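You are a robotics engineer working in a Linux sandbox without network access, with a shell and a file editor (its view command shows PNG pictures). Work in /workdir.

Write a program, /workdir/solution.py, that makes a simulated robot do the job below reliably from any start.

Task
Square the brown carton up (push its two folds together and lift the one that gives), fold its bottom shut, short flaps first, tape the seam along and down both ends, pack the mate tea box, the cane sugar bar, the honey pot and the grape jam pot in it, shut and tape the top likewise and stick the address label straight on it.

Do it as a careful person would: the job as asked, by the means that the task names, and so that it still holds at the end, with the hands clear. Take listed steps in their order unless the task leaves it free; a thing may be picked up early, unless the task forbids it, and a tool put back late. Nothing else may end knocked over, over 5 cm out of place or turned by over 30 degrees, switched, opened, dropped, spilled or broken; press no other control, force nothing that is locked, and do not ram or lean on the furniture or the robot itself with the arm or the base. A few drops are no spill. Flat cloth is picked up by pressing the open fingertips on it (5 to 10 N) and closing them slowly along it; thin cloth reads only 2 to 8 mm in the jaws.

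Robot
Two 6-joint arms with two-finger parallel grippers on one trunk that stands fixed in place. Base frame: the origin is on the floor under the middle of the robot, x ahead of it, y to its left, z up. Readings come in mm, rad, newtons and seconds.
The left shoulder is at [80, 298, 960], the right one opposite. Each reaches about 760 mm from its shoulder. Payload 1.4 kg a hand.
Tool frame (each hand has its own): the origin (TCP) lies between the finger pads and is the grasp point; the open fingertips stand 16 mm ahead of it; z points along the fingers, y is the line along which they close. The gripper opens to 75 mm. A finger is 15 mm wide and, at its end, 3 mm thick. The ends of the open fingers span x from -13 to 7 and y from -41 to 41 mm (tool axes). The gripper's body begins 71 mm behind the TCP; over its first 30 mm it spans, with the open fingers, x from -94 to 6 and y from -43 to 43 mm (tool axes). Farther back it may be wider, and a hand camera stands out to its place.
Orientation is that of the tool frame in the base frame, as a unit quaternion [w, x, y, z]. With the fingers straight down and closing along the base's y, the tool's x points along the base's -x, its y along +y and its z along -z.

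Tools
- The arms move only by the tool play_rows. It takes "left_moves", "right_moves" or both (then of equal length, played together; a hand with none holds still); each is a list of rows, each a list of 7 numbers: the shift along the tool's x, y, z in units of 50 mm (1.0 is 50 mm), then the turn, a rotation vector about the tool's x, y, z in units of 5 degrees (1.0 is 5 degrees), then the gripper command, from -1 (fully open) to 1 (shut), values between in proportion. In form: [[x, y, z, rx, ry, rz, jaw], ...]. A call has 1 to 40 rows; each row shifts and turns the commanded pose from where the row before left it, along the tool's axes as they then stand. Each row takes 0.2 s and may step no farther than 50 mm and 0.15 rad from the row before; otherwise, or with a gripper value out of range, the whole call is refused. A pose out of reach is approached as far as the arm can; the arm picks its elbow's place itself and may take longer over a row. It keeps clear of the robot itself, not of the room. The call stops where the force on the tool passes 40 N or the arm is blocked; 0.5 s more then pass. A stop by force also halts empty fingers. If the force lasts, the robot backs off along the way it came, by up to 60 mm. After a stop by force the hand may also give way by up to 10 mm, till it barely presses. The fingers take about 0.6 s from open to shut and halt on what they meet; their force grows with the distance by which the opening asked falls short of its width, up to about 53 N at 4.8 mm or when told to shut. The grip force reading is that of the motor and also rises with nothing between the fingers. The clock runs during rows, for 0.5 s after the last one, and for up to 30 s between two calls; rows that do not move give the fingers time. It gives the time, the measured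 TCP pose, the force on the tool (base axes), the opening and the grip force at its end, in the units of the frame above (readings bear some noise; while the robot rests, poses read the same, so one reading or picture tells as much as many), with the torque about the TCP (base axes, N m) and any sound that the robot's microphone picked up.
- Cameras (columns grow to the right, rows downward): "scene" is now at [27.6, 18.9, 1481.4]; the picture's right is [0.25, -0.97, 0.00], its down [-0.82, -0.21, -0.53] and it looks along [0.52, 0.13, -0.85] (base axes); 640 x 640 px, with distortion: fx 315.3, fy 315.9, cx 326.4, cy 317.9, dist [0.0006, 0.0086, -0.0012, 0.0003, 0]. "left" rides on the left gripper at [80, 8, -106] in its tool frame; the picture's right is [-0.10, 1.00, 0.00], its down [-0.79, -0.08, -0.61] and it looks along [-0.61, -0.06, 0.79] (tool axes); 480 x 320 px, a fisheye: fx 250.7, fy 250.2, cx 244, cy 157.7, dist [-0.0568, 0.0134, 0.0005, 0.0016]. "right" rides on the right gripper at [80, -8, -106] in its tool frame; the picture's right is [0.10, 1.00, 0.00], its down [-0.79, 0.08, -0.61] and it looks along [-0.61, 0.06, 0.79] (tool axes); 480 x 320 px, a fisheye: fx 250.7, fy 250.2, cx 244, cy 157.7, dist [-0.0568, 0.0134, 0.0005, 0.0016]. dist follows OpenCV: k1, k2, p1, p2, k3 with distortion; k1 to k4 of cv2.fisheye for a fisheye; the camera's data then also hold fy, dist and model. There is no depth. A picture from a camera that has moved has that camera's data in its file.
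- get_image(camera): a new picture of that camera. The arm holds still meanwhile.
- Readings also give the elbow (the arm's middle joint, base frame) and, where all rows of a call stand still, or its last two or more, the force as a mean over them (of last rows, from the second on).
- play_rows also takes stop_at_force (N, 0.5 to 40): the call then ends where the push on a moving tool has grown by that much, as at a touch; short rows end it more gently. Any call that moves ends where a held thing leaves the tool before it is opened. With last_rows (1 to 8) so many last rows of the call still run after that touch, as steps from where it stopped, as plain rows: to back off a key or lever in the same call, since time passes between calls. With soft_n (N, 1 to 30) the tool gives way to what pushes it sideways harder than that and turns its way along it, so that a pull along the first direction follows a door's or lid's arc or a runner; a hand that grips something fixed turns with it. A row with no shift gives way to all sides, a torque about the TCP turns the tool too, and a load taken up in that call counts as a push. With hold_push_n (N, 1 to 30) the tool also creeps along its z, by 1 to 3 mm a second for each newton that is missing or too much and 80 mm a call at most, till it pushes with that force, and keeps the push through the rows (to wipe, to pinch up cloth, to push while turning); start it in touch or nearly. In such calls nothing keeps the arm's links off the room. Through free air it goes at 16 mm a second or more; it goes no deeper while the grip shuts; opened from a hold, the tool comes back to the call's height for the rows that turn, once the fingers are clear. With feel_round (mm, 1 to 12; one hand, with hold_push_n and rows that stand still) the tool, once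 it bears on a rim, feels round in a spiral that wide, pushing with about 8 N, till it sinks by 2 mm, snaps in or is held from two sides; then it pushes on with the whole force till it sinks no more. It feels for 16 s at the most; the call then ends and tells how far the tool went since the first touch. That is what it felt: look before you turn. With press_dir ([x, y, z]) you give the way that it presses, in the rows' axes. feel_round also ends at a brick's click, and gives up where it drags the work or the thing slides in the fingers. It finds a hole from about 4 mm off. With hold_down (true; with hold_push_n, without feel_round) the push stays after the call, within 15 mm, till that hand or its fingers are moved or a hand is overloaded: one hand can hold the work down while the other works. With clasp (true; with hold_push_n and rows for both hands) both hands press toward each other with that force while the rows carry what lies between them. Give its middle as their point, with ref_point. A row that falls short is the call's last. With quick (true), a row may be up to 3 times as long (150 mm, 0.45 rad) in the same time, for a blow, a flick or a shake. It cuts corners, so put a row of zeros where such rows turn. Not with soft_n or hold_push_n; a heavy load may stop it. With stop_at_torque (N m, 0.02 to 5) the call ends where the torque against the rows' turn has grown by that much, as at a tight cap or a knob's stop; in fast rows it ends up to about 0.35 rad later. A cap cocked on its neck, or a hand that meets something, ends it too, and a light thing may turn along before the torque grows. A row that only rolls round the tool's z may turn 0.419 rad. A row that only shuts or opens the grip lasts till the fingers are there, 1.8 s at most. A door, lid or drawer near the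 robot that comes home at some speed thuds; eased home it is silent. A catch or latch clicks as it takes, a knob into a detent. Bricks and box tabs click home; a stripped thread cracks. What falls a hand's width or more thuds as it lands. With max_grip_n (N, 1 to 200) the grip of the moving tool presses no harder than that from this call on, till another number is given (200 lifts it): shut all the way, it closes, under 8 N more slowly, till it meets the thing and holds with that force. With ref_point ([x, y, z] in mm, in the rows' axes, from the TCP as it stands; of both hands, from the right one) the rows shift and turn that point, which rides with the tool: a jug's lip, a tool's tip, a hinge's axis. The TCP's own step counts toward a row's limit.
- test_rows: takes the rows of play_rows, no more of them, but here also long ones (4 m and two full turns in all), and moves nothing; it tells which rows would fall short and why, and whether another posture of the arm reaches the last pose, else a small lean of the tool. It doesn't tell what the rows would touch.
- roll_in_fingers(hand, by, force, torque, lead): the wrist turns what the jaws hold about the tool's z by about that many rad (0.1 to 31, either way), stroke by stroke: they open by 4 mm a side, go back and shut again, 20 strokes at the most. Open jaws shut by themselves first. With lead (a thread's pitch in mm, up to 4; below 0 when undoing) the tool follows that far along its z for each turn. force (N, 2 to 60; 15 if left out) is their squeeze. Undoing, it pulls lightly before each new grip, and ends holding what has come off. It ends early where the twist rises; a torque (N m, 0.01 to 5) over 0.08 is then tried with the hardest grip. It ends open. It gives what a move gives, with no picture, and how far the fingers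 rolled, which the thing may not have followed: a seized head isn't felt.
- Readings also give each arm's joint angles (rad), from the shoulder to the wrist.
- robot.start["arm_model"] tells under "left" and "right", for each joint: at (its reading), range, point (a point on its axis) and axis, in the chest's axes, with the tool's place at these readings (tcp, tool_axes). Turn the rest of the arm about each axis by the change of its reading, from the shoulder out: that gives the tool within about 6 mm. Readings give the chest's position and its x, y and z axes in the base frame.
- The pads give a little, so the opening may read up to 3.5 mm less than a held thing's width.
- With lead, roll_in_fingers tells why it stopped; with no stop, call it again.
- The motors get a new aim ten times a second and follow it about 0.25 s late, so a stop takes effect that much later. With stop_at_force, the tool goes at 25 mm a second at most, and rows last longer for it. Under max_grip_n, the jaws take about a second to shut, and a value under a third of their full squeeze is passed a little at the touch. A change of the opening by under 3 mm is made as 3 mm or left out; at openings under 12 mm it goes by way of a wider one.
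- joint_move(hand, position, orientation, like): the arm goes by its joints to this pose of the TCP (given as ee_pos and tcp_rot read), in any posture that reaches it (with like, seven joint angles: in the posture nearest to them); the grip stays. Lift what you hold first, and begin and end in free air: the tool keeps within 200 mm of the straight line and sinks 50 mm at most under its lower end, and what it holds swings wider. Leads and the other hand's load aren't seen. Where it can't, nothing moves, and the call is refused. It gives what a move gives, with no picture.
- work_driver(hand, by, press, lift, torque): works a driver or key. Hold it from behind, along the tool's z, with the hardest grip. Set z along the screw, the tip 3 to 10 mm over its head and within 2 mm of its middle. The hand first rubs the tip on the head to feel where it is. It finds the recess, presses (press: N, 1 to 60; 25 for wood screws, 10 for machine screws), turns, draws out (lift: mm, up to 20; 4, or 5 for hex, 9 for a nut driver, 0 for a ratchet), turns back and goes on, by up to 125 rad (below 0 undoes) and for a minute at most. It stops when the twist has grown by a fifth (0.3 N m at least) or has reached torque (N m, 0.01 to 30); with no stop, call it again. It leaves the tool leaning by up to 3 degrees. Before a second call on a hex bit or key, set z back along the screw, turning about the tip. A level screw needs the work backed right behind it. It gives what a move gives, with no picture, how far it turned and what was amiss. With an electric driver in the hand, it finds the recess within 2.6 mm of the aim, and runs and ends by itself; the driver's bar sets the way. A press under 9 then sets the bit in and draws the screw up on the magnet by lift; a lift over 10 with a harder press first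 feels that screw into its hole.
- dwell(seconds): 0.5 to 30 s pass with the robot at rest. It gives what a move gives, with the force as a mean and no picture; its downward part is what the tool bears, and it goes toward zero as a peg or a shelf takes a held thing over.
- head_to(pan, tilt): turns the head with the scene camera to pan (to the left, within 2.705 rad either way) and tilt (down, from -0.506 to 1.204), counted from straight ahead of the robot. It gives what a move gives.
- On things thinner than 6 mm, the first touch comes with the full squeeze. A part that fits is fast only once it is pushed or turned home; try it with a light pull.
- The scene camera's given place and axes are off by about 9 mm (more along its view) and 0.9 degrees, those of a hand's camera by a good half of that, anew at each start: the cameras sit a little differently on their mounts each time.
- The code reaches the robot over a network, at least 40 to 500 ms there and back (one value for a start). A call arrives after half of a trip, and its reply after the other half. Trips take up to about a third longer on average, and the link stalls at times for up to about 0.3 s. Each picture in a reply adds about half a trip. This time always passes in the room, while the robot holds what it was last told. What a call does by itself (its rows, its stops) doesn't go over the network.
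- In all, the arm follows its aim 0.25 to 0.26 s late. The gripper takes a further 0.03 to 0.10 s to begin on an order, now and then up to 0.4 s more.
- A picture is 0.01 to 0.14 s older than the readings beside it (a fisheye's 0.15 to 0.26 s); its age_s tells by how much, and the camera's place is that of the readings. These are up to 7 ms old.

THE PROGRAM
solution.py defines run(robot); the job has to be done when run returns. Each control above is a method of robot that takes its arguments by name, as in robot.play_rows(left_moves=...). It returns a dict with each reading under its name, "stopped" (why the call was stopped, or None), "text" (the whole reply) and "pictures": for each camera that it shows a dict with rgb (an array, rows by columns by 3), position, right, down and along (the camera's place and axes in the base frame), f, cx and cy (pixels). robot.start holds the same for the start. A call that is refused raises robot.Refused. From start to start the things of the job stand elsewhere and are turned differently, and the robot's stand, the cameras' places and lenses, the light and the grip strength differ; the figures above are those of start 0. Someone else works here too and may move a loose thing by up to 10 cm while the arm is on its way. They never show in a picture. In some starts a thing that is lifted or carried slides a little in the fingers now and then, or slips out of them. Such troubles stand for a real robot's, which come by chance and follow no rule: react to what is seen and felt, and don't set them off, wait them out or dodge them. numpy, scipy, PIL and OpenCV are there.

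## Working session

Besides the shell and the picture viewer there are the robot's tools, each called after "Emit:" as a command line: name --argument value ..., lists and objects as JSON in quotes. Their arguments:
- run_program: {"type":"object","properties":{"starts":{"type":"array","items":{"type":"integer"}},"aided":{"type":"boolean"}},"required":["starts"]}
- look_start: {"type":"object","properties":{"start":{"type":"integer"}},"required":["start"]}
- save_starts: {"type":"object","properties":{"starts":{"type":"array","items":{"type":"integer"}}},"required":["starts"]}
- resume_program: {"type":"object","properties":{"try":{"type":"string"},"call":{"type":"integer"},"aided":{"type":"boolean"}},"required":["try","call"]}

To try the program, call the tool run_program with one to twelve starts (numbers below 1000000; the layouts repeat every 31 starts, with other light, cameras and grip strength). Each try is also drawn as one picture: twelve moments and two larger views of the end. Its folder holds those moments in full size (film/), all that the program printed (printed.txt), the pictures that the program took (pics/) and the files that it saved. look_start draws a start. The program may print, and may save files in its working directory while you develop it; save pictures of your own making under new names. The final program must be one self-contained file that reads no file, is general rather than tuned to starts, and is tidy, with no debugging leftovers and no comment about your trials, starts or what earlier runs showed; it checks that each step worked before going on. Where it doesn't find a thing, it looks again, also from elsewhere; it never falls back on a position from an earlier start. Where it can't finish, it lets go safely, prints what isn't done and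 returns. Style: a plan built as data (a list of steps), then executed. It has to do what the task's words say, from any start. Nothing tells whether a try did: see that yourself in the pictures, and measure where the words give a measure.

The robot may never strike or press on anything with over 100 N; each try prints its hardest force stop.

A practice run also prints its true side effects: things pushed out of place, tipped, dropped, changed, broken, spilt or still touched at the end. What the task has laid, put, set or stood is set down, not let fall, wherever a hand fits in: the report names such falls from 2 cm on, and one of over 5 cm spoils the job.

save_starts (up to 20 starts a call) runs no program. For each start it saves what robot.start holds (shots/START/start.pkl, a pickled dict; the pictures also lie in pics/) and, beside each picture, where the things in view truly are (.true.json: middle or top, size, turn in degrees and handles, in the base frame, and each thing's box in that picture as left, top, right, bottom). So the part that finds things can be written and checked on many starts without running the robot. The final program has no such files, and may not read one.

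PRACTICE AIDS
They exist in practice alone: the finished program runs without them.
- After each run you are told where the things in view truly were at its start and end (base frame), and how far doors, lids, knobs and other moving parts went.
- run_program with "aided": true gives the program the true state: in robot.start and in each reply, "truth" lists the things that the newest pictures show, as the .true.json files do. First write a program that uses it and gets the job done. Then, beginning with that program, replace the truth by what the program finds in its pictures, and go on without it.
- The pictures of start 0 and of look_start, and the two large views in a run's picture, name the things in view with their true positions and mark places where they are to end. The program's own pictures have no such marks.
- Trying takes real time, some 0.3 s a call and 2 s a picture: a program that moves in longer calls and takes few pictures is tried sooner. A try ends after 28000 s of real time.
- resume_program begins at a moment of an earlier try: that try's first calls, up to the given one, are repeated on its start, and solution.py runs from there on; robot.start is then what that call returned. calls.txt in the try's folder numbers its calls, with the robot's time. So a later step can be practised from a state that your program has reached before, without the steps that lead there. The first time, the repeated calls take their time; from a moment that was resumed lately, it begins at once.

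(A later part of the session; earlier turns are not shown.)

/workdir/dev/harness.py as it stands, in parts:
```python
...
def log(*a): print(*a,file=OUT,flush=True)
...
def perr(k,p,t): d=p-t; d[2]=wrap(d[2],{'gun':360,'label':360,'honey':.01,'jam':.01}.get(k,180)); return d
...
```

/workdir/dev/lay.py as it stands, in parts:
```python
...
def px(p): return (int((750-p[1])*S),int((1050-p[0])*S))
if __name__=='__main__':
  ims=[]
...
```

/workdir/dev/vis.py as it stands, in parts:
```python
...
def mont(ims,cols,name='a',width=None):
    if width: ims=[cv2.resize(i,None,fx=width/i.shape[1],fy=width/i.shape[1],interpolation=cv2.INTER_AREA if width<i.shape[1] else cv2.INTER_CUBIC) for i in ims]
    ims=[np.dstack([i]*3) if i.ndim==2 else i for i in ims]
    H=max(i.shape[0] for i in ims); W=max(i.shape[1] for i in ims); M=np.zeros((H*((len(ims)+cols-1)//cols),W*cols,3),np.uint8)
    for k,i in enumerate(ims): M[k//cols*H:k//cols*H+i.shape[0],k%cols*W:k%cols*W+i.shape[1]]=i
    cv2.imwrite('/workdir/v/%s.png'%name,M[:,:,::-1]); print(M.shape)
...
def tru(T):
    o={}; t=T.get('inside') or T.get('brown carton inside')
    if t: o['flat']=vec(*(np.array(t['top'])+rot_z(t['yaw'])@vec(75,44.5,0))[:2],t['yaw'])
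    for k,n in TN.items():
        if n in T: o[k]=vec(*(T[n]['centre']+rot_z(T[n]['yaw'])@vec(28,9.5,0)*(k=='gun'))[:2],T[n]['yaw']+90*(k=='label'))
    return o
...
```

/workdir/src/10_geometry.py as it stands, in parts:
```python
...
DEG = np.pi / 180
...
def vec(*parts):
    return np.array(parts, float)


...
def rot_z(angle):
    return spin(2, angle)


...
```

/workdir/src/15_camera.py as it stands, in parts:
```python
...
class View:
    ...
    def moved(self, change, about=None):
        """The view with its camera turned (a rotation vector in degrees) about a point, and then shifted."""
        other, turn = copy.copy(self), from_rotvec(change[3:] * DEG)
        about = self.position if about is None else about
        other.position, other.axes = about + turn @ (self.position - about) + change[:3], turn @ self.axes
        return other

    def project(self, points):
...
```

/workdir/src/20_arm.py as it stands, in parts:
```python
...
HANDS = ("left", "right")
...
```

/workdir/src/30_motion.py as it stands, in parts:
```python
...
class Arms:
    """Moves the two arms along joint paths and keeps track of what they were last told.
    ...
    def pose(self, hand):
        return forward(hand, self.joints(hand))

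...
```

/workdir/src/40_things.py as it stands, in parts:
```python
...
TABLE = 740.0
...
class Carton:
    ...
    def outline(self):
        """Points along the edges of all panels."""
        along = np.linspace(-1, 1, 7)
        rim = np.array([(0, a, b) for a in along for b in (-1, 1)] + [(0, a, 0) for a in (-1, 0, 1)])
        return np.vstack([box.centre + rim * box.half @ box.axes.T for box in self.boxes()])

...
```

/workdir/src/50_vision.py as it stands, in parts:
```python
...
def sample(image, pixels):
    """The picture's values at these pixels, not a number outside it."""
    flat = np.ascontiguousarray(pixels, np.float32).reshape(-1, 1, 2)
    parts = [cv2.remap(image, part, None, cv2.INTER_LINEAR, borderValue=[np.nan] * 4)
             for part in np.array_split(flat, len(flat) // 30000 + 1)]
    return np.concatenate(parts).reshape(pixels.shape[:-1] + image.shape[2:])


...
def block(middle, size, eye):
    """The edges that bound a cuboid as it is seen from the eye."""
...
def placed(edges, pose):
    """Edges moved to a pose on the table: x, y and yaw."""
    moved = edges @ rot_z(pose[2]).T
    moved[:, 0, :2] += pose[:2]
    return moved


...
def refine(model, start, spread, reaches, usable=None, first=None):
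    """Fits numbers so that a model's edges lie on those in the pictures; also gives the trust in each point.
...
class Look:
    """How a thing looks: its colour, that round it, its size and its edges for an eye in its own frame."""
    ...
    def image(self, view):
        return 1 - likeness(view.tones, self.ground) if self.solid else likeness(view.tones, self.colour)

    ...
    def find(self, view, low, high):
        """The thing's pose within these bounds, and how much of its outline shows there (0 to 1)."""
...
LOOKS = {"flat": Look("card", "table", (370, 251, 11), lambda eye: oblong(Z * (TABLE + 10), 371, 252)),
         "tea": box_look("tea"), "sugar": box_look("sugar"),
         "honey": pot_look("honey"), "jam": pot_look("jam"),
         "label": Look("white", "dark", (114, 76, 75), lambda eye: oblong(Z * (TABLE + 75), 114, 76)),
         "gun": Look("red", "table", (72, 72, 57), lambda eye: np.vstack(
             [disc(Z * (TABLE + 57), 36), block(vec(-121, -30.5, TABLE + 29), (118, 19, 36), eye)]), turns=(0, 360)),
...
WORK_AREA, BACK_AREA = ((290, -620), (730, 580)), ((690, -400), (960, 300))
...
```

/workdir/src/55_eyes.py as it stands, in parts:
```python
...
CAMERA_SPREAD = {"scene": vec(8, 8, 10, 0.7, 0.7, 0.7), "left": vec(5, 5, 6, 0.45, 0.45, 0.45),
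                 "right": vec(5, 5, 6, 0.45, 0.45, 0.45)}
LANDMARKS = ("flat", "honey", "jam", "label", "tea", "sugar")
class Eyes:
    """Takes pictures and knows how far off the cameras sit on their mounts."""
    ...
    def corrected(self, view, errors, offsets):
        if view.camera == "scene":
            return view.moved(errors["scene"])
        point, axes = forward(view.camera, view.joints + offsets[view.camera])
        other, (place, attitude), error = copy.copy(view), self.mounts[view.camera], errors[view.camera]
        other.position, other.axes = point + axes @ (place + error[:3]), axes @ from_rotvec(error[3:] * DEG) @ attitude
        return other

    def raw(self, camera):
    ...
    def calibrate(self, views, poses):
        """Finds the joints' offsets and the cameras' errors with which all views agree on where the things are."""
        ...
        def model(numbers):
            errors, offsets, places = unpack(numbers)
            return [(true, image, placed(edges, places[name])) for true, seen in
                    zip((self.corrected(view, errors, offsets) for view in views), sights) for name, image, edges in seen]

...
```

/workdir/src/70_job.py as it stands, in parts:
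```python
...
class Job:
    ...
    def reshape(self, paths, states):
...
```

```bash
cd /workdir; cat src/70_job.py dev/harness.py dev/lib.py dev/vis.py dev/mk.sh dev/all.py dev/res.py dev/oo.sh dev/o.sh
```

```text
# ---------------------------------------------------------------- the job


class Job:
    """The steps of the job. Each looks at how things stand, does what is missing and checks it."""

    def __init__(self, arms, eyes):
        self.arms, self.eyes = arms, eyes
        self.poses, self.carton = {}, None

    def around(self, *skip):
        return [solid for name, pose in self.poses.items() if name not in skip for solid in solids(name, pose)]

    def everything(self, *skip):
        return FLOOR + self.around(*skip) + (self.carton.boxes() if self.carton else [])

    def park(self):
        for hand in sorted(HANDS, key=lambda hand: -self.arms.tip(hand)[2]):
            self.arms.park(hand, self.everything())

    def look_at_carton(self, expected=None):
        self.carton = expected or self.carton
        self.park()
        self.carton = self.eyes.carton(self.carton)
        return self.carton

    def find_all(self, view):
        found = {name: look.find(view, *(BACK_AREA if name == "leaflet" else WORK_AREA)) for name, look in LOOKS.items()}
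        log("found", *["%s %.2f" % (name, shown) for name, (_, shown) in found.items()])
        poses = {name: pose for name, (pose, _) in found.items()}
        self.poses = {**poses, "label": darker_way(view, poses["label"], FEEDER_BACK)}
        x, y, yaw = darker_way(view, self.poses.pop("flat"), SLOTS)
        self.carton = lying(vec(x, y, 0) - heading(yaw) * WIDTH / 2, yaw, 2)
        return poses

    def survey(self):
        arms, eyes = self.arms, self.eyes
        for hand in HANDS:
            arms.park(hand, UNKNOWN_ROOM)
        arms.call("head_to", **HEAD)
        views = [eyes.raw("scene")]
        poses = self.find_all(views[0])
        for hand in HANDS:
            for posture in SURVEY_POSTURES[hand]:
                arms.travel(hand, vec(*posture) * DEG, self.everything())
                views.append(eyes.raw(hand))
            arms.park(hand, self.everything())
        log("calibrated", eyes.calibrate(views, {name: poses[name] for name in LANDMARKS}))
        self.find_all(eyes.look())

    def pinch(self, *hands):
        self.arms.grip(0, *hands)
        if min(map(self.arms.opening, hands)) < 1:
            raise Trouble("the fingers missed the flap")

    def square_up(self):
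        arms, flat, things = self.arms, self.carton, self.around()
        plans = (squaring_paths(flat, things, slide, "left") for slide in (145, 100, 50))
        paths, states = sound(cheapest(plans, 2), "square the carton up")
        stopper, lifter = "left", "right"

        def squeezing(step, force):
            carton = states[step]
            diagonal = unit(carton.axes @ (X * LENGTH + heading(carton.corner) * WIDTH))
            return {stopper: loaded(stopper, paths[stopper].q[step], diagonal * vec(force, force, 0) - Z * 2),
                    lifter: loaded(lifter, paths[lifter].q[step], -diagonal * force - Z * 2 * (step < 3))}

        def span():
            return norm(arms.tip(stopper) - arms.tip(lifter))

        arms.begin({hand: path.q[0] for hand, path in paths.items()}, self.everything(), 0)
        arms.play(squeezing(1, 0), 12)
        arms.play(squeezing(2, 7), 6)
        flat_span = span()
        for force in range(7, 32, 2):
            arms.play(squeezing(3, force), 8)
            log("squeeze", force, round(span() - flat_span), arms.push("left"), arms.push("right"))
            if span() < flat_span - 14 or flat.corner > 20:
                break
        note("buckled")
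        rest = [squeezing(step, force) for step, force in enumerate((8, 6, 4, 3, 3, 3, 3, 0, 0), 4)]
        arms.play({hand: [both[hand] for both in rest[:7]] for hand in HANDS}, 8)
        note("peak")
        arms.play({hand: [both[hand] for both in rest[7:]] for hand in HANDS}, 8)
        along = flat.axes[:, 0]
        arms.shift({stopper: Z * 70 - along * 20, lifter: Z * 70 + along * 15})
        if self.look_at_carton(states[-1]).corner < 55:
            raise Trouble("the carton fell flat again")

    def carry(self, path, index, states):
        arms, hand = self.arms, path.hand
        arms.begin({hand: way_out(path, 0, states[0], index)}, self.everything(), 48)
        arms.play({hand: path.q[0]}, 12)
        self.pinch(hand)
        note("pinched")
        arms.play({hand: [loaded(hand, q, Z * 1.3) for q in path.q[1:-1]]}, 14)
        note("carried")
        arms.play({hand: loaded(hand, path.q[-1], -Z)}, 6)
        note("down")
        arms.relax(hand)
        arms.grip(40, hand)
        arms.play({hand: way_out(path, -1, states[-1], index)}, 12)
        self.look_at_carton(states[-1])

    def stand_bottom_up(self):
        plan = standing_plan(self.carton, self.around())
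        if plan[0] > 3.5:
            self.carry(*sound(dragging_plan(self.carton, self.around()), "turn the carton"))
            plan = standing_plan(self.carton, self.around())
        self.carry(*sound(plan, "stand the carton up"))
        if self.carton.axes[2, 2] < 0.95:
            raise Trouble("the carton does not stand")

    def reshape(self, paths, states):
        arms, flaps = self.arms, facing_flaps(states[-1], 1)
        arms.begin({hand: way_out(paths[hand], 0, states[0], flaps[hand]) for hand in HANDS}, self.everything(), 44)
        arms.play({hand: paths[hand].q[0] for hand in HANDS}, 12)
        self.pinch(*HANDS)
        for step in range(1, len(states)):
            arms.play({hand: paths[hand].q[step] for hand in HANDS}, 12)
            note("shape", states[step].corner)
        arms.relax(*HANDS)
        arms.grip(40, *HANDS)
        arms.play({hand: way_out(paths[hand], -1, states[-1], flaps[hand]) for hand in HANDS}, 12)
        self.look_at_carton(states[-1])

    def true_up(self):
        """Card springs back, so the corners are bent well past square before the carton is left square."""
        tube, things = self.carton, self.around()

        def through(bent, goal):
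            bent = bent.but(corner=152)
            return shaping_paths([tube] + slid(tube, bent) + slid(bent, goal.but(corner=88)), things)

        goal = self.closing_place()
        self.reshape(*sound(cheapest((through(bent, goal) for bent in (goal, tube)), 4), "true the carton up"))

    def closing_place(self):
        things = self.around()
        places = closing_places(things, 90 * (self.carton.centre[2] < 830), self.carton.centre)
        plans = ((long_flap_paths(place, FLOOR + things)[0] + tight(place.room(things)), place) for place in places)
        return sound(cheapest(plans, 3.5, 12), "fold the flaps")[0]

    def fold_short_flaps(self):
        arms, carton = self.arms, self.carton
        paths, = sound(short_flap_paths(carton, FLOOR + self.around(), 135), "fold the short flaps")
        arms.begin({hand: paths[hand].q[0] for hand in HANDS}, self.everything(), 44)
        arms.play({hand: paths[hand].pushing[1:] for hand in HANDS}, 10)
        note("short")
        arms.play({hand: paths[hand].q[-2:3:-1] for hand in HANDS}, 10)
        arms.shift(dict.fromkeys(HANDS, Z * 75))
        if min(self.look_at_carton(carton.folded({0: 78, 1: 78})).upper[:2]) < 60:
            raise Trouble("a short flap stands open")

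    def fold_long_flaps(self):
        arms, carton = self.arms, self.carton
        bridge, turn, push = sound(long_flap_paths(carton, FLOOR + self.around()), "fold the long flaps")
        away = carton.wall(3)[1]

        def turning(step, force=vec(0, 0, -8)):
            return loaded("left", turn.q[step], force)

        arms.begin({"left": way_out(turn, 0, carton, 2)}, self.everything(), 44)
        arms.play({"left": turn.q[0]}, 12)
        self.pinch("left")
        arms.travel("right", bridge.q[0], self.everything(), 10)
        arms.play({"right": [bridge.q[1]] + [loaded("right", q, -Z * 4, vec(-45, 0, -30)) for q in bridge.q[2:4]]}, 10)
        note("bridge")
        arms.play({"left": [turning(step) for step in range(4)]}, 8)
        note("42")
        arms.play({"right": bridge.q[4]}, 12)
        arms.play({"left": turning(4)}, 8)
        note("50")
        self.carton = carton.folded({0: 90, 1: 90, 2: 50})
        arms.travel("right", push.q[0], self.everything(), 0)
        arms.play({"right": push.q[1]}, 10)
        pushes = [loaded("right", q, -carton.flap(3, max(0, angle - 15 * (angle < 80)))[2] * force)
                  for q, (angle, _, force) in zip(push.q, SECOND_FLAP)]
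        holds = [turning(4, away * 0.8 * force * np.cos(angle * DEG) - Z * 8) for angle, _, force in SECOND_FLAP]
        arms.play({"right": pushes[2:], "left": holds[2:]}, 8)
        note("second")
        arms.play({"left": [turning(5, -Z * 3), turning(6, -Z * 3)]}, 8)
        note("68")
        arms.play({"left": [turn.q[5], turn.q[4], turn.q[3]]}, 8)
        arms.play({"right": [push.q[7], push.q[6], backed("right", push.q[5], Z * 20), backed("right", push.q[5], Z * 70)]}, 10)
        note("off")
        self.turn = turn
# ---- dev harness (not in the final program)
import pickle, sys, time
np.set_printoptions(precision=1,suppress=True,linewidth=170)
OUT=open('out.txt','w')
def log(*a): print(*a,file=OUT,flush=True)
class Spy:
    def __init__(s,robot):
        s.r=robot; s.start=robot.start; s.T={}; s.n=0; s.calls=[]; s.arms=None; s.snap=None; s.note(robot.start)
        if 'RESUME' in globals(): s.n=RESUME['n']; s.T=RESUME['T']; s.start=dict(RESUME['reply'])
    def note(s,r):
        for t in r.get('truth',[]): s.T[t['name'].replace('brown carton ','')]=dict(t,n=s.n)
    def __getattr__(s,name):
        def f(**kw):
            r=getattr(s.r,name)(**kw); s.n+=1; s.note(r); a=s.arms
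            last=r if 'left_ee_pos' in r else a.reply
            s.calls.append(dict(n=s.n,name=name,kw=kw if name!='play_rows' else list(kw),T=dict(s.T),pictures=r.get('pictures'),truth=r.get('truth'),aim=dict(a.aim),asked=dict(a.asked),
                reply={k:v for k,v in last.items() if k not in('text','pictures','truth')},snap=s.snap and s.snap()))
            if r.get('stopped'): log('#%d STOP'%s.n,r['stopped'][:200])
            for k in r:
                if 'out of reach' in k: log('#%d SHORT'%s.n,k[:5],r[k][:120])
            return r
        return f
    def save(s): pickle.dump(dict(start=s.r.start,log=s.calls),open('log.pkl','wb'))
def angles(T):
    return ' '.join(''.join(w[0] for w in k.split()[:2])+':%d'%round(v['now']) for k,v in sorted(T.items(),key=lambda kv:kv[0].split()[1:2]+[kv[0]]) if 'now' in v and abs(v['now'])>=1 and k not in('back wall','left wall'))
def state(say='',*hands):
    c=SPY.T.get('brown carton'); a=SPY.arms
    log('#%d'%SPY.n,say,angles(SPY.T),c and (*map(int,c['centre']),int(c['yaw']),c['tilt']),*['%s%s F%s'%(h[0],a.tip(h).round().astype(int),a.push(h)) for h in hands])
def pic(c): return SPY.arms.call('get_image',camera=c)['pictures'][c]
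def true_carton(T=None):
    """z axis: toward the bottom flaps, or up when it stands; from the newest truth of any parts"""
    T=T or SPY.T; fl={k:v for k,v in T.items() if k.endswith('flap')}; new=max(v.get('n',0) for v in fl.values())
    from scipy.optimize import least_squares
    idx={'right':0,'left':1,'back':2,'front':3}
    th=max([(T[k].get('n',0),abs(180*(k[0]=='b')-T[k]['now'])) for k in ('right wall','left wall','back wall') if k in T])[1]
    def build(p):
        ang=lambda e:[T.get('%s %s flap'%(n,e),{'now':0})['now'] for n in idx]
        return Carton(p[:3],from_rotvec(p[3:]),ang('bottom'),ang('top'),th)
    def res(p):
        c=build(p); r=[]
        for k,v in T.items():
            w=k.split(); wt=1 if v.get('n',0)>=new else 1e-3
            if k=='brown carton': r+=list((c.wall(3)[0]-v['centre'])*wt)
            elif w[-1]=='wall': r+=list((c.wall(idx[w[0]])[0]-v['centre'])*wt)
            elif w[-1]=='flap':
                h,d,n=c.flap(idx[w[0]],v['now'],1 if w[1]=='bottom' else -1); r+=list((h-v['pivot'])*wt)+list((h+d*37.5-v['centre'])*wt)
        return np.array(r)
    s=min((least_squares(res,np.r_[450,0,830,to_rotvec(rot_z(y)@rot_x(r))]) for y in (-80,10,100) for r in (0,90,170)),key=lambda s:s.cost)
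    c=build(s.x)
    if c.axes[2,2]<-.7: c=Carton(c.centre,c.axes*vec(1,-1,-1),[c.lower[i] for i in (0,1,3,2)],[c.upper[i] for i in (0,1,3,2)],180-th)
    return c
def cs(c): return 'C%s yaw %.0f up %s corner %.0f U%s L%s'%(c.centre.round().astype(int),bearing(c.axes[:,0]),(c.axes[:,2]*57.3).round().astype(int),c.corner,np.round(c.upper).astype(int),np.round(c.lower).astype(int))
def see(say='',*hands):
    pic('scene'); a=SPY.arms; c=true_carton(); log('#%d'%SPY.n,say,cs(c),*['%s%s F%s'%(h[0],a.tip(h).round().astype(int),a.push(h)) for h in hands]); return c
def true_obstacles(skip=()):
    o=[Box((700,0,700),(800,1400,80))]
    for n,t in SPY.T.items():
        if 'size' in t and 'centre' in t and n!='brown carton' and n not in skip: o.append(Box(t['centre'],t['size'],rot_z(t['yaw'])))
    return o
NOTES=True
def note(say,*more):
    if not NOTES: return
    if not SPY.T: return
    pic('scene'); a=SPY.arms
    log('#%d'%SPY.n,say,*[round(float(m),1) if isinstance(m,(float,np.floating)) else m for m in more],cs(like(true_carton(),JOB.carton)),*['%s%s F%s'%(h[0],a.tip(h).round().astype(int),a.push(h).round().astype(int)) for h in HANDS if np.abs(a.aimed(h)-parked(h)).max()>.1],a.reply.get('heard',''))
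def like(c,e):
    if e is None: return c
    if c.axes[:,2]@e.axes[:,2]<-.5 and abs(c.axes[2,2])<.7: c=Carton(c.centre,c.axes*vec(1,-1,-1),[c.lower[i] for i in (0,1,3,2)],[c.upper[i] for i in (0,1,3,2)],180-c.corner)
    if c.axes[:,0]@e.axes[:,0]<0: c=Carton(c.centre,c.axes*vec(-1,-1,1),[c.upper[i] for i in (1,0,3,2)],[c.lower[i] for i in (1,0,3,2)],c.corner)
    return c
TN={'tea':'mate tea box','sugar':'cane sugar bar','honey':'honey pot','jam':'grape jam pot','label':'address label','gun':'red tape gun'}
def tru(T):
    return {k:vec(*(T[n]['centre']+rot_z(T[n]['yaw'])@vec(28,9.5,0)*(k=='gun'))[:2],T[n]['yaw']+90*(k=='label')) for k,n in TN.items() if n in T}
def perr(k,p,t): d=p-t; d[2]=wrap(d[2],{'gun':360,'label':360,'honey':.01,'jam':.01}.get(k,180)); return d
def errs():
    t=tru(SPY.T); log('err',*['%s%s'%(k[:2],perr(k,p,t[k]).round().astype(int)) for k,p in JOB.poses.items() if k in t])
def cerr(c):
    if not SPY.T: return ''
    t=like(true_carton(),c); return 'ERR %s %.0f %.0f %s'%((c.centre-t.centre).round().astype(int),wrap(bearing(c.axes[:,0])-bearing(t.axes[:,0])),c.corner-t.corner,np.round(vec(*c.upper)-t.upper).astype(int))
_fit=fit_carton
def fit_carton(view,e):
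    c,q=_fit(view,e); SPY.calls[-1]['expected']=freeze(e); log('#%d'%SPY.n,'LOOK %.2f'%q,cs(c),cerr(c)); return c,q
def snap():
    import base64; return base64.b64encode(pickle.dumps({k:freeze(v) for k,v in vars(JOB).items() if k not in('arms','eyes')}|{'_load':freeze(JOB.arms.load),'_cal':(JOB.arms.offset,JOB.eyes.errors,JOB.eyes.mounts)})).decode()
def freeze(v):
    if isinstance(v,dict): return {k:freeze(x) for k,x in v.items()}
    if isinstance(v,(list,tuple)): return [freeze(x) for x in v]
    if type(v).__name__ in globals() and hasattr(v,'__dict__'): return {'__c':type(v).__name__,**freeze(vars(v))}
    return v
def thaw(v):
    if isinstance(v,list): return [thaw(x) for x in v]
        d={k:thaw(x) for k,x in v.items() if k!='__c'}
        if '__c' not in v: return d
        o=object.__new__(globals()[v['__c']]); o.__dict__.update(d); return o
    return v
def do(*names):
    for n in names:
        n,*arg=n.split(); t=time.process_time(); getattr(JOB,n)(*arg); SPY.calls[-1]['snap']=snap(); log('== #%d'%SPY.n,n,*arg,'done t=%d cpu %d'%(SPY.arms.reply['time_s'],time.process_time()-t))
def dev_run(robot,main):
    global SPY,JOB
    SPY=Spy(robot); a=Arms(SPY); SPY.arms=a; JOB=Job(a,Eyes(a) if 'RESUME' not in globals() else object.__new__(Eyes)); JOB.eyes.arms=a; SPY.snap=snap
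    if 'RESUME' in globals():
        a.aim={h:(np.array(v[0]),np.array(v[1])) for h,v in RESUME['aim'].items()}; a.asked=RESUME['asked']
        if RESUME['snap']:
            import base64; d=thaw(pickle.loads(base64.b64decode(RESUME['snap']))); a.load=d.pop('_load'); a.offset,JOB.eyes.errors,JOB.eyes.mounts=d.pop('_cal'); vars(JOB).update(d)
    try: main(a)
    except Exception:
        import traceback; log("CRASH",repr(sys.exc_info()[1]),[(f.name,f.lineno) for f in traceback.extract_tb(sys.exc_info()[2])][-4:]); print('CRASH')
    finally: SPY.save()
def run(robot): dev_run(robot,main)
import glob,pickle,numpy as np
np.set_printoptions(precision=1,suppress=True,linewidth=170)
exec(''.join(open(f).read() for f in sorted(glob.glob('/workdir/src/*.py'))))
def LOG(n): return pickle.load(open(glob.glob('/workdir/runs/%03d_*'%n)[0]+'/log.pkl','rb'))
def Q(r,h): return np.delete(r[h+'_joint angles'],2)
import json,time
def truth(i):
    T={}
    for c in ['scene','left','right']:
        for t in json.load(open(f'/workdir/shots/{i}/pics/000_{c}.true.json'))['things']: T.setdefault(t['name'],t)
    return T
def layout(i):
    T=truth(i); th={n:Box(t['centre'],t['size'],rot_z(t['yaw'])) for n,t in T.items() if 'size' in t and 'centre' in t and 'carton' not in n}
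    if 'label feeder' not in th and 'address label' in T:
        t=T['address label']; th['label feeder']=Box(vec(*t['centre'][:2],777)+rot_z(t['yaw'])@vec(0,22,0),(120,118,75),rot_z(t['yaw']))
    t=T['brown carton inside']; R=rot_z(t['yaw']); return lying(np.array(t['top'])+R@vec(0,44.5,0),t['yaw'],2),th
def POSE(r,h):
    w,x,y,z=r[h+'_tcp_rot']; return np.array(r[h+'_ee_pos'],float),Rotation.from_quat([x,y,z,w]).as_matrix()
def Q(r,h): return inverse(h,*POSE(r,h),at=0)[0]
def RUN(n,s=None): return pickle.load(open(glob.glob('/workdir/runs/%03d_start%s'%(n,'*' if s is None else s))[0]+'/log.pkl','rb'))['log']
def dump(n,s,first,last,hands=HANDS):
    for e in RUN(n,s):
        if first<=e['n']<=last and e['name']!='get_image':
            r=e['reply']; o='#%d t%.0f'%(e['n'],r['time_s'])
            for h in hands:
                p,R=POSE(r,h); ap,aR=e['aim'][h]
                o+=' | %s tip%s aim%s F%s z%s w%.0f'%(h[0],(p+R@TIP).round().astype(int),(ap+aR@TIP-p-R@TIP).round().astype(int),np.round(r[h+'_ft_force']).astype(int),(R[:,2]*10).round().astype(int),r[h+'_gripper_width'])
            print(o,r.get('heard',''))
from lib import *
CORN=np.array([(a,b,c) for a in(-.5,.5) for b in(-.5,.5) for c in(-.5,.5)])
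EDG=[(i,j) for i in range(8) for j in range(i) if bin(i^j).count('1')==1]
def wire(im,v,box,col=(255,0,255),s=1):
    c=box.centre+(CORN*2*box.half)@box.axes.T
    for i,j in EDG: cv2.polylines(im,[(((v.project(np.linspace(c[i],c[j],8))+.5)*s-.5)*16).clip(-1e5,1e5).astype(np.int32)],False,col,1,cv2.LINE_AA,4)
def big(v,s=2): return cv2.resize(np.ascontiguousarray(v.rgb),None,fx=s,fy=s,interpolation=cv2.INTER_CUBIC)
def mont(ims,cols,name='a',width=None):
    if width: ims=[cv2.resize(i,None,fx=width/i.shape[1],fy=width/i.shape[1],interpolation=cv2.INTER_AREA if width<i.shape[1] else cv2.INTER_CUBIC) for i in ims]
    ims=[np.dstack([i]*3) if i.ndim==2 else i for i in ims]
    H=max(i.shape[0] for i in ims); W=max(i.shape[1] for i in ims); M=np.zeros((H*((len(ims)+cols-1)//cols),W*cols,3),np.uint8)
    for k,i in enumerate(ims): M[k//cols*H:k//cols*H+i.shape[0],k%cols*W:k%cols*W+i.shape[1]]=i
    cv2.imwrite('/workdir/v/%s.png'%name,M[:,:,::-1]); print(M.shape)
from scipy.optimize import least_squares
def START(i): return pickle.load(open(f'/workdir/shots/{i}/start.pkl','rb'))
def true_view(i,cam):
    v=View(START(i)['pictures'][cam]); T=json.load(open(f'/workdir/shots/{i}/pics/000_{cam}.true.json'))['things']; H,W=v.rgb.shape[:2]
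    obs=[(t['centre']+(CORN*t['size'])@rot_z(t['yaw']).T,np.array(t['box'],float)) for t in T if 'box' in t and len(t.get('size',()))==3]
    def res(x):
        w=v.moved(x); r=[]
        for c,b in obs:
            u=w.project(c); r+=list((np.r_[u.min(0),u.max(0)]-b)*((b>1)&(b<vec(W,H,W,H)-2)))
        return np.r_[r,x/vec(8,8,8,1,1,1)*(.4 if cam=='scene' else .1)]
    f=least_squares(res,np.zeros(6),loss='soft_l1'); w=v.moved(f.x); w.err=f.x; w.rms=np.sqrt((f.fun**2).mean()); w.n=len(obs); return w
def rect(c,yaw,a,b,z): return [vec(*c[:2],z)+rot_z(yaw)@vec(i*a/2,j*b/2,0) for i,j in((1,1),(-1,1),(-1,-1),(1,-1))]
def known_edges(T):
    E={}; t=T['inside'] if 'inside' in T else T['brown carton inside']; yaw=t['yaw']; c=np.array(t['top'])+rot_z(yaw)@vec(75,44.5,0)
    E['card']=rim(rect(c,yaw,370,251,751),10)
    for k,n in(('honey','honey pot'),('jam','grape jam pot')):
        if n in T: E[k]=rim(vec(*T[n]['centre'][:2],785)+heading(np.arange(0,360,18))*25.5)
    t=T['address label']; E['white']=rim(rect(t['centre'],t['yaw'],76,114,815))
    return E
def cam_fit(v,E,about=None,spread=(10,10,10,3,3,3)):
    tn=tones_of(v); M={k:likeness(tn,k) for k in E}
    return refine(lambda x:[(v.moved(x,about),M[k],E[k]) for k in E],np.zeros(6),spread,(20,16,12,8,5,3,2,2))
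def dots(im,v,E,s=1,col=(255,0,255)):
    for e in (E.values() if isinstance(E,dict) else [E]):
        for u in v.project(e[:,0]): cv2.circle(im,tuple((((u+.5)*s-.5)*16).clip(-1e5,1e5).astype(int).tolist()),12,col,-1,cv2.LINE_AA,4)
def topdown(v,origin,R,xs,ys,z,px=1.):
    x,y=np.meshgrid(np.arange(*xs,px),np.arange(ys[1],ys[0],-px)); P=vec(*origin[:2],0)+np.stack([x,y,0*x+z],-1)@R.T
    return sample(np.ascontiguousarray(v.rgb),v.project(P))
TN={'tea':'mate tea box','sugar':'cane sugar bar','honey':'honey pot','jam':'grape jam pot','label':'address label','gun':'red tape gun'}
def tru(T):
    o={}; t=T.get('inside') or T.get('brown carton inside')
    if t: o['flat']=vec(*(np.array(t['top'])+rot_z(t['yaw'])@vec(75,44.5,0))[:2],t['yaw'])
    for k,n in TN.items():
        if n in T: o[k]=vec(*(T[n]['centre']+rot_z(T[n]['yaw'])@vec(28,9.5,0)*(k=='gun'))[:2],T[n]['yaw']+90*(k=='label'))
    return o
def perr(k,p,t): d=p-t; d[2]=wrap(d[2],{'gun':360,'honey':.01,'jam':.01}.get(k,180)); return d
#!/bin/bash
# mk.sh files... : src + harness + files + stdin -> solution.py
cd /workdir; (cat src/*.py dev/harness.py "$@"; cat) > solution.py; python3 -m py_compile solution.py; date +%T
def main(a):
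    do('survey','square_up','stand_bottom_up','true_up','fold_short_flaps','fold_long_flaps')
#!/usr/bin/env python3
"""res.py try call -> python source restoring the commanded state"""
import sys,pickle,glob,numpy as np
t=glob.glob(f'/workdir/runs/{int(sys.argv[1]):03d}_*')[0]; L=pickle.load(open(t+'/log.pkl','rb'))
e=[x for x in L['log'] if x['n']==int(sys.argv[2])][0]
if 'cmd' in e: e.update(aim=e['cmd'],asked={h:(1-j)*37.5 for h,j in e['jaw'].items()},reply=e['last'])
print('RESUME=',repr(dict(n=e['n'],aim={h:(v[0].tolist(),v[1].tolist()) for h,v in e['aim'].items()},asked={h:float(v) for h,v in e['asked'].items()},reply=e['reply'],T=e['T'],snap=e.get('snap'))))
#!/bin/bash
# oo.sh nruns [lines] [grep pattern]
cd /workdir; for P in $(ls -d runs/* | tail -n ${1:-1}); do echo "--- $P"; grep -E "${3:-.}" $P/out.txt | cut -c1-${W:-170} | tail -n ${2:-60}; done
#!/bin/bash
cd /workdir; P=$(ls -d runs/* | tail -1); cut -c1-${W:-170} $P/out.txt | tail -n ${1:-60}
```

View /workdir/start0/pics/000_scene.png

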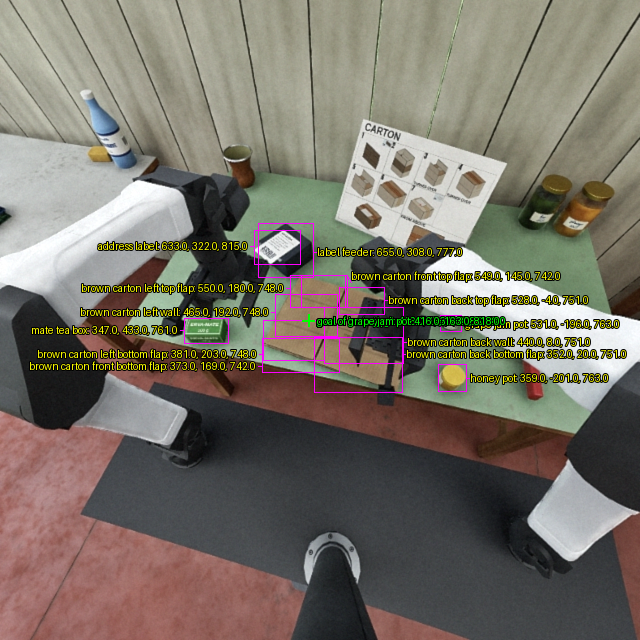

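```bash
cd /workdir; cat runs/060_start8/out.txt runs/060_start18/out.txt; cat dev/_m.py; ls dev v | head -80
```

```text
found flat 0.66 tea 0.75 sugar 0.88 honey 0.89 jam 0.80 label 0.93 gun 0.45 leaflet 0.31
calibrated 0.46273408268886745
found flat 0.67 tea 0.65 sugar 0.87 honey 0.94 jam 0.80 label 0.93 gun 0.46 leaflet 0.69
== #31 survey done t=62 cpu 8
err te[-4 -8  0] su[ -1 -10  -3] ho[-22 -14   0] ja[-23 -17   0] la[ -2 -14 178] gu[-17 -16  -3]
ERR [-15 -16  -2] -0 0 [0 0 0 0] [ 809.6 -215.9   -2.1]
[ 1.  -4.1 11.  -0.5  0.7 -2.   2.5  0.8  3.1 -0.2 -0.2  0.1 -5.9 -0.3 -1.  -0.   0.   0.1 -1.9  0.4 -0.4  0.1  0.5  3.6 -2.   0.3  0.9  2.3 -0.4  1.5]
found flat 0.57 tea 0.68 sugar 0.91 honey 0.94 jam 0.73 label 0.83 gun 0.61 leaflet 0.15
calibrated 0.39090839255703524
found flat 0.67 tea 0.59 sugar 0.78 honey 0.91 jam 0.78 label 0.73 gun 0.61 leaflet 0.16
== #31 survey done t=62 cpu 6
err te[0 9 3] su[ 1 14  0] ho[-3  2  0] ja[-7  4  0] la[   0    6 -179] gu[3 5 0]
ERR [-3  5  7] 1 0 [0 0 0 0] [668.9  18.1 -16. ]
[-6.9 -0.7 16.   0.4  0.9  0.6 -8.2 -4.1  0.6  0.1 -0.4  0.1 -1.5  5.7 -3.1 -0.3  0.1  0.1 -0.2  1.3 -1.8  2.1  1.6  1.  -0.1 -0.5  1.4 -0.9  0.1  5.6]
def main(a):
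    do('survey')
    rnd=np.random.default_rng(1); data=[]
    for hand in HANDS:
        o=OTHER[hand]
        for k in range(260):
            for _ in range(1000):
                p=vec(rnd.uniform(60,380),SIDE[hand]*rnd.uniform(-330,330),rnd.uniform(750,1150))
                R=pointing(rnd.uniform(-180,180),rnd.uniform(0,80),0,rnd.uniform(-180,180))
                g,m=inverse(hand,p,R)
                if m>4 and clearance(hand,g,75,[])<40: break
            s=a.aimed(hand); path=np.linspace(s,g,41)[1:]
            keep=dict(a.aim); rows=a.rows(hand,list(zip(*forward(hand,path)))); a.aim=keep
            try: r=SPY.r.test_rows(**{hand+'_moves':rows})
            except Exception as e: log('ref',str(e)[:100]); continue
            data.append(dict(hand=hand,path=path,other=a.joints(o),text=r['text']))
            if k<4: log(r['text'][:500])
    pickle.dump(data,open('body.pkl','wb'))
dev:
_m.py
_r.py
all.py
base0.py
bot.py
ex1.py
ex_fold.py
ex_gun.py
ex_long.py
ex_turn.py
fake.py
harness.py
kin.py
kin0.py
last.sh
lay.py
lib.py
mk.sh
mont.py
o.sh
oo.sh
res.py
s1.py
show.py
stiff.py
t1.py
t2.py
t3.py
tr.py
vis.py

v:
a.png
m0.png
m1.png
m2.png
sheet.png
```

```bash
cd /workdir/dev; cat > cal.py <<'EOF'
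from vis import *
class FA:
    def __init__(s,start): s.reply=start; s.offset={h:np.zeros(6) for h in HANDS}; s.load=dict.fromkeys(HANDS)
    read=Arms.read; joints=Arms.joints; opening=Arms.opening; balls=Arms.balls; extra=Arms.extra; pose=Arms.pose
    def call(s,name,**kw): return {'pictures':s.pics}
def load(n,st,upto=10**9):
    L=pickle.load(open(glob.glob('/workdir/runs/%03d_start%s'%(n,st))[0]+'/log.pkl','rb'))
    a=FA(L['start']); e=Eyes(a); views=[]; T={}
    for c in L['log']:
        if c['n']>upto: break
        for k,v in c['T'].items(): T.setdefault(k,v)
        if c['name']=='get_image':
            a.reply=c['reply']; a.pics=c['pictures']; views.append(e.raw(c['kw']['camera']))
    return e,views,T
EOF
cat > t.py <<'EOF'
from cal import *
e,views,T=load(60,8); t=tru(T)
poses={k:t[k] for k in LANDMARKS}
v0=views[0]; poses={k:LOOKS[k].find(v0,*WORK_AREA)[0] for k in LANDMARKS}
print(e.calibrate(views[:-1],poses)); numbers,trust,model=e.debug
ims={}; i=0
for v,im,ed in model(numbers):
    key=id(v.rgb); I=ims.setdefault(key,np.ascontiguousarray(v.rgb).copy())
    for u,w in zip(v.project(ed[:,0]),trust[i:i+len(ed)]):
        cv2.circle(I,tuple((u*16).clip(-1e5,1e5).astype(int).tolist()),22,(0,0,255) if w>.4 else (255,0,0),-1,cv2.LINE_AA,4)
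    i+=len(ed)
mont(list(ims.values())[1:],3,width=340)
EOF
OMP_NUM_THREADS=1 python3 t.py
```

```text
0.46273408268886745
(908, 1020, 3)
```

View /workdir/v/a.png

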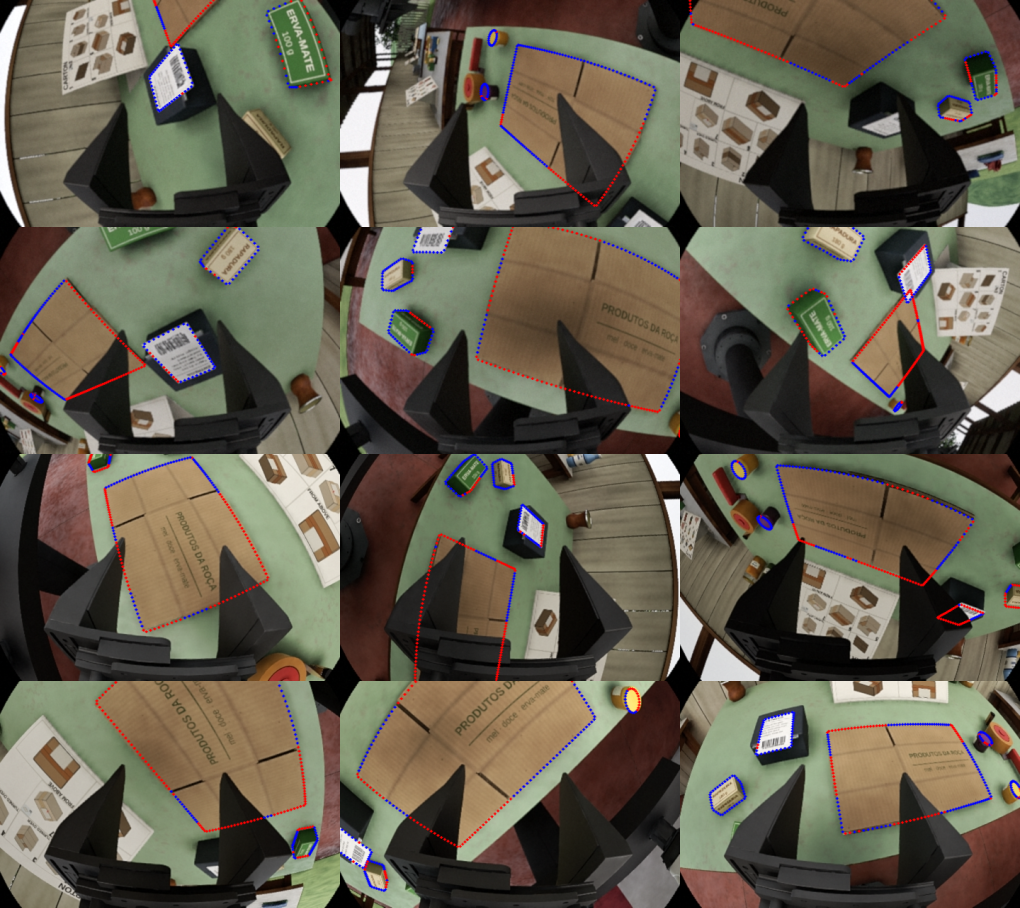

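```bash
cd /workdir/dev; cat > t.py <<'EOF'
from cal import *
import sys
LOOKS['flat']=Look("card", "table", (370, 251, 11), lambda eye: block(Z * (TABLE + 6), (371, 252, 10), eye))
def calib(e,views,poses,nuis=(1.5,.25),pin=False,first=None,reaches=(32,22,14,9,6,4,3)):
    n=len(views); k=30+3*len(poses)
    def unpack(x):
        s=x[:30].reshape(5,6); return dict(zip(CAMERA_SPREAD,s)),dict(zip(HANDS,s[3:]*DEG)),dict(zip(poses,x[30:k].reshape(-1,3))),x[k:].reshape(-1,6)
    sights=[[(name,LOOKS[name].image(view),LOOKS[name].outline(view,pose)) for name,pose in poses.items()
        if not np.isnan(sample(view.tones,view.project(vec(*pose[:2],TABLE)))).any() or name=='flat'] for view in views]
    def model(x):
        er,of,pl,nu=unpack(x)
        return [(true,image,placed(edges,pl[name])) for true,seen in zip((e.corrected(v,er,of).moved(u) for v,u in zip(views,nu)),sights) for name,image,edges in seen]
    start=np.r_[np.zeros(30),np.ravel(list(poses.values())),np.zeros(6*n)]
    spread=np.r_[np.ravel(list(CAMERA_SPREAD.values())),np.tile((1.2,2,2,2.5,2.5,2.5),2),np.tile((.5,.5,.3) if pin else (40,40,5),len(poses)),[1e-3]*6,np.tile(np.repeat(nuis,3),n-1)]
    x,trust=refine(model,start,spread,reaches,first=first); return x,trust,unpack(x)
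if __name__=='__main__':
  for st in sys.argv[1:]:
    e,views,T=load(60,st); t=tru(T); views=views[:-1]
    poses={k:LOOKS[k].find(views[0],*WORK_AREA)[0] for k in LANDMARKS}
    for nm,ps,kw in (('true',{k:t[k] for k in LANDMARKS},dict(pin=True)),('nuis',poses,{}),('big',poses,dict(nuis=(3,.5)))):
        t0=time.time(); x,tr,(er,of,pl,nu)=calib(e,views,ps,**kw)
        print(st,nm,'%.2f'%tr.mean(),'S',x[:6],'L',x[18:24],'R',x[24:30],'nu',np.sqrt((nu[1:]**2).mean(0)),'%.0fs'%(time.time()-t0))
        if nm!='true': print('     ',*[k[:2]+str(perr(k,pl[k],t[k]).round().astype(int)) for k in LANDMARKS])
EOF
(OMP_NUM_THREADS=1 python3 t.py 8 12 > /tmp/a.txt &  OMP_NUM_THREADS=1 python3 t.py 13 18 > /tmp/b.txt; wait); cat /tmp/a.txt /tmp/b.txt
```

```text
8 true 0.50 S [ 0.7  1.  -1.9 -0.8 -0.3 -0.4] L [-0.1 -0.  -0.  -0.1  0.6  3.6] R [-1.3  2.  -2.4  3.4 -0.4  1. ] nu [1.2 1.1 1.4 0.3 0.3 0.2] 6s
8 nuis 0.52 S [-3.3  1.2 10.3 -0.9  0.3 -1.3] L [-0.9  0.1 -0.1 -0.   0.4  3.6] R [-1.6  1.2 -0.7  2.9 -0.5  1.3] nu [0.7 0.7 1.  0.2 0.2 0.2] 4s
      fl[ -8 -10  -1] ho[-13 -13   0] ja[-12 -14   0] la[-3 -6 -1] te[-3 -2 -1] su[-2 -4 -1]
8 big 0.53 S [-2.3  2.6  8.9 -1.   0.2 -0.8] L [-0.6 -0.2  0.5 -0.3  0.4  3.5] R [-1.3  1.5 -1.2  2.9 -0.5  1.1] nu [1.  1.3 1.5 0.3 0.3 0.2] 6s
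      fl[-5 -7  0] ho[ -8 -11   0] ja[ -7 -10   0] la[-4 -1  0] te[-4 -1  0] su[-4 -1 -1]
12 true 0.44 S [-3.4  5.3 14.7 -0.2 -0.2 -0.6] L [-1.3 -2.8  5.1 -7.8  0.7 -0.3] R [-0.7  2.6 -3.7  4.7 -0.2 -3. ] nu [2.9 2.  1.4 0.4 0.4 0.3] 6s
12 nuis 0.48 S [ 1.1 -2.7 20.8  0.1 -0.2 -3.5] L [-3.8 -0.2 -0.4 -5.6  1.3  0.1] R [-3.6  1.3 -1.3  3.7 -0.2 -3.1] nu [1.  1.1 0.3 0.2 0.1 0.2] 5s
      fl[  7 -30  -3] ho[ -6 -23   0] ja[ -6 -35   0] la[ 27 -30  -3] te[ 23 -19  -3] su[ 35 -21  -2]
12 big 0.49 S [ 0.2 -1.1 21.6  0.2 -0.1 -2.8] L [-3.1 -1.   0.4 -5.4  1.3  0.2] R [-3.   2.2 -2.4  4.  -0.1 -2.9] nu [2.4 2.7 1.1 0.4 0.3 0.3] 4s
      fl[  6 -22  -2] ho[ -5 -18   0] ja[ -5 -27   0] la[ 23 -21  -3] te[ 19 -12  -3] su[ 29 -13  -2]
13 true 0.43 S [-4.2 -3.3 10.8 -0.3  0.3 -0.7] L [ 1.2 -1.1  2.2 -3.6 -3.7 -1.4] R [-0.7  1.6 -2.5  4.4 -1.  -1.2] nu [2.5 2.1 1.5 0.4 0.3 0.2] 5s
13 nuis 0.44 S [-6.5 -7.2 16.4 -0.4  0.6 -2.8] L [-1.1 -0.2  0.  -2.8 -3.4 -1.4] R [-2.7  0.7 -0.3  3.8 -0.9 -1. ] nu [0.9 1.  1.1 0.2 0.1 0.2] 4s
      fl[ -5 -22  -3] ho[-13 -21   0] ja[-13 -25   0] la[  7 -16  -2] te[ 15 -15  -3] su[ 11 -19  -2]
13 big 0.46 S [-6.7 -4.8 15.8 -0.4  0.6 -2.3] L [-0.5 -0.9  1.3 -3.6 -3.4 -1.3] R [-2.   1.3 -1.   4.  -1.1 -0.9] nu [2.2 1.9 1.8 0.3 0.3 0.3] 6s
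      fl[ -4 -17  -2] ho[-11 -16   0] ja[-11 -19   0] la[  5 -11  -1] te[ 10 -12  -3] su[  8 -13  -1]
18 true 0.43 S [-12.5  11.9   9.4  -0.7   0.2   0.3] L [-0.4  1.1 -1.6  1.3  1.6  0.7] R [-0.5  0.   0.8 -0.7  0.1  5.3] nu [1.  0.7 1.2 0.2 0.2 0.2] 5s
18 nuis 0.45 S [-9.6  1.9 21.1  0.3  0.6  0.8] L [ 0.4  0.9 -1.7  1.9  1.7  1.3] R [-0.2 -0.3  0.7 -0.9  0.3  5.4] nu [0.8 0.9 1.3 0.2 0.2 0.2] 5s
      fl[3 8 1] ho[2 4 0] ja[1 5 0] la[ 6 13  1] te[ 1 16  1] su[ 3 23  0]
18 big 0.46 S [-9.2  2.3 20.5  0.3  0.6  0.7] L [ 0.3  0.9 -2.   2.1  1.8  1.2] R [-0.3 -0.1  0.6 -0.9  0.4  5.3] nu [1.3 1.5 2.  0.2 0.3 0.3] 4s
      fl[4 8 1] ho[3 3 0] ja[2 4 0] la[ 7 12  1] te[ 2 15  1] su[ 4 22  0]
```

```bash
cd /workdir/dev; cat > t2.py <<'EOF'
from cal import *
e,views,T=load(60,8)
t=T['inside']; R=rot_z(t['yaw']); o=np.array(t['top'])+R@vec(75,44.5,0); o[2]=0
for k,v in T.items():
    if 'flap' in k or 'wall' in k or 'carton' in k or k=='inside':
        print(k,*['%s %s'%(f,(np.array(v[f])-o)@R) for f in('centre','top','pivot') if f in v],{a:b for a,b in v.items() if a in('size','yaw','now','tilt')})
for k in('honey pot','grape jam pot','address label','mate tea box','cane sugar bar','red tape gun','label feeder'): print(k,{a:b for a,b in T[k].items() if a not in('name','n','box')})
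print(T.keys())
EOF
OMP_NUM_THREADS=1 python3 t2.py
```

```text
brown carton centre [-75.    0.5 742. ] {'size': [220.0, 101.0, 4.0], 'yaw': -90.0, 'tilt': 0}
inside top [-75.  -44.5 818. ] {'size': [208.0, 138.0], 'yaw': -90.0}
back bottom flap centre [ 75.  -88.5 751. ] pivot [ 75.  -50.5 751. ] {'now': 0.0}
back wall centre [ 75.    0.5 751. ] pivot [185.    0.5 749. ] {'now': 178.0}
front bottom flap centre [-75.  -88.5 742. ] pivot [-75.  -50.5 742. ] {'now': 0.0}
left bottom flap centre [-110.   -84.5  748. ] pivot [-110.   -46.5  748. ] {'now': 0.0}
back top flap centre [ 75.   89.5 751. ] pivot [ 75.   51.5 751. ] {'now': 0.0}
left wall centre [-110.     0.5  748. ] pivot [-35.    0.5 749. ] {'now': 2.0}
front top flap centre [-75.   89.5 742. ] pivot [-75.   51.5 742. ] {'now': 0.0}
left top flap centre [-110.    85.5  748. ] pivot [-110.    47.5  748. ] {'now': 0.0}
right bottom flap centre [110.  -84.5 744. ] pivot [110.  -46.5 744. ] {'now': -0.0}
honey pot {'centre': [345.0, -399.0, 763.0], 'size': [52.0, 52.0, 46.0], 'yaw': 40.0, 'tilt': 0, 'foot_top_z': [740.0, 786.0]}
grape jam pot {'centre': [521.0, -390.0, 763.0], 'size': [52.0, 52.0, 46.0], 'yaw': 67.0, 'tilt': 0, 'foot_top_z': [740.0, 786.0]}
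address label {'centre': [565.0, 160.0, 815.0], 'size': [76.0, 114.0, 0.0], 'yaw': -90.0, 'tilt': 0, 'foot_top_z': [814.0, 816.0]}
mate tea box {'centre': [357.0, 211.0, 761.0], 'size': [95.0, 52.0, 42.0], 'yaw': 78.0, 'tilt': 0, 'foot_top_z': [740.0, 782.0]}
cane sugar bar {'centre': [467.0, 302.0, 758.0], 'size': [80.0, 48.0, 36.0], 'yaw': -64.0, 'tilt': 0, 'foot_top_z': [740.0, 776.0]}
red tape gun {'centre': [503.0, -516.0, 769.0], 'size': [307.0, 125.0, 58.0], 'yaw': 2.0, 'tilt': 0, 'foot_top_z': [740.0, 798.0], 'handles': [[411.0, -537.0, 769.0]]}
label feeder {'centre': [591.0, 160.0, 777.0], 'size': [120.0, 118.0, 75.0], 'yaw': -90.0, 'tilt': 0, 'foot_top_z': [740.0, 815.0]}
dict_keys(['brown carton', 'mate tea box', 'inside', 'cane sugar bar', 'honey pot', 'grape jam pot', 'address label', 'back bottom flap', 'back wall', 'front bottom flap', 'left bottom flap', 'back top flap', 'left wall', 'front top flap', 'left top flap', 'red tape gun', 'label feeder', 'right bottom flap'])
```

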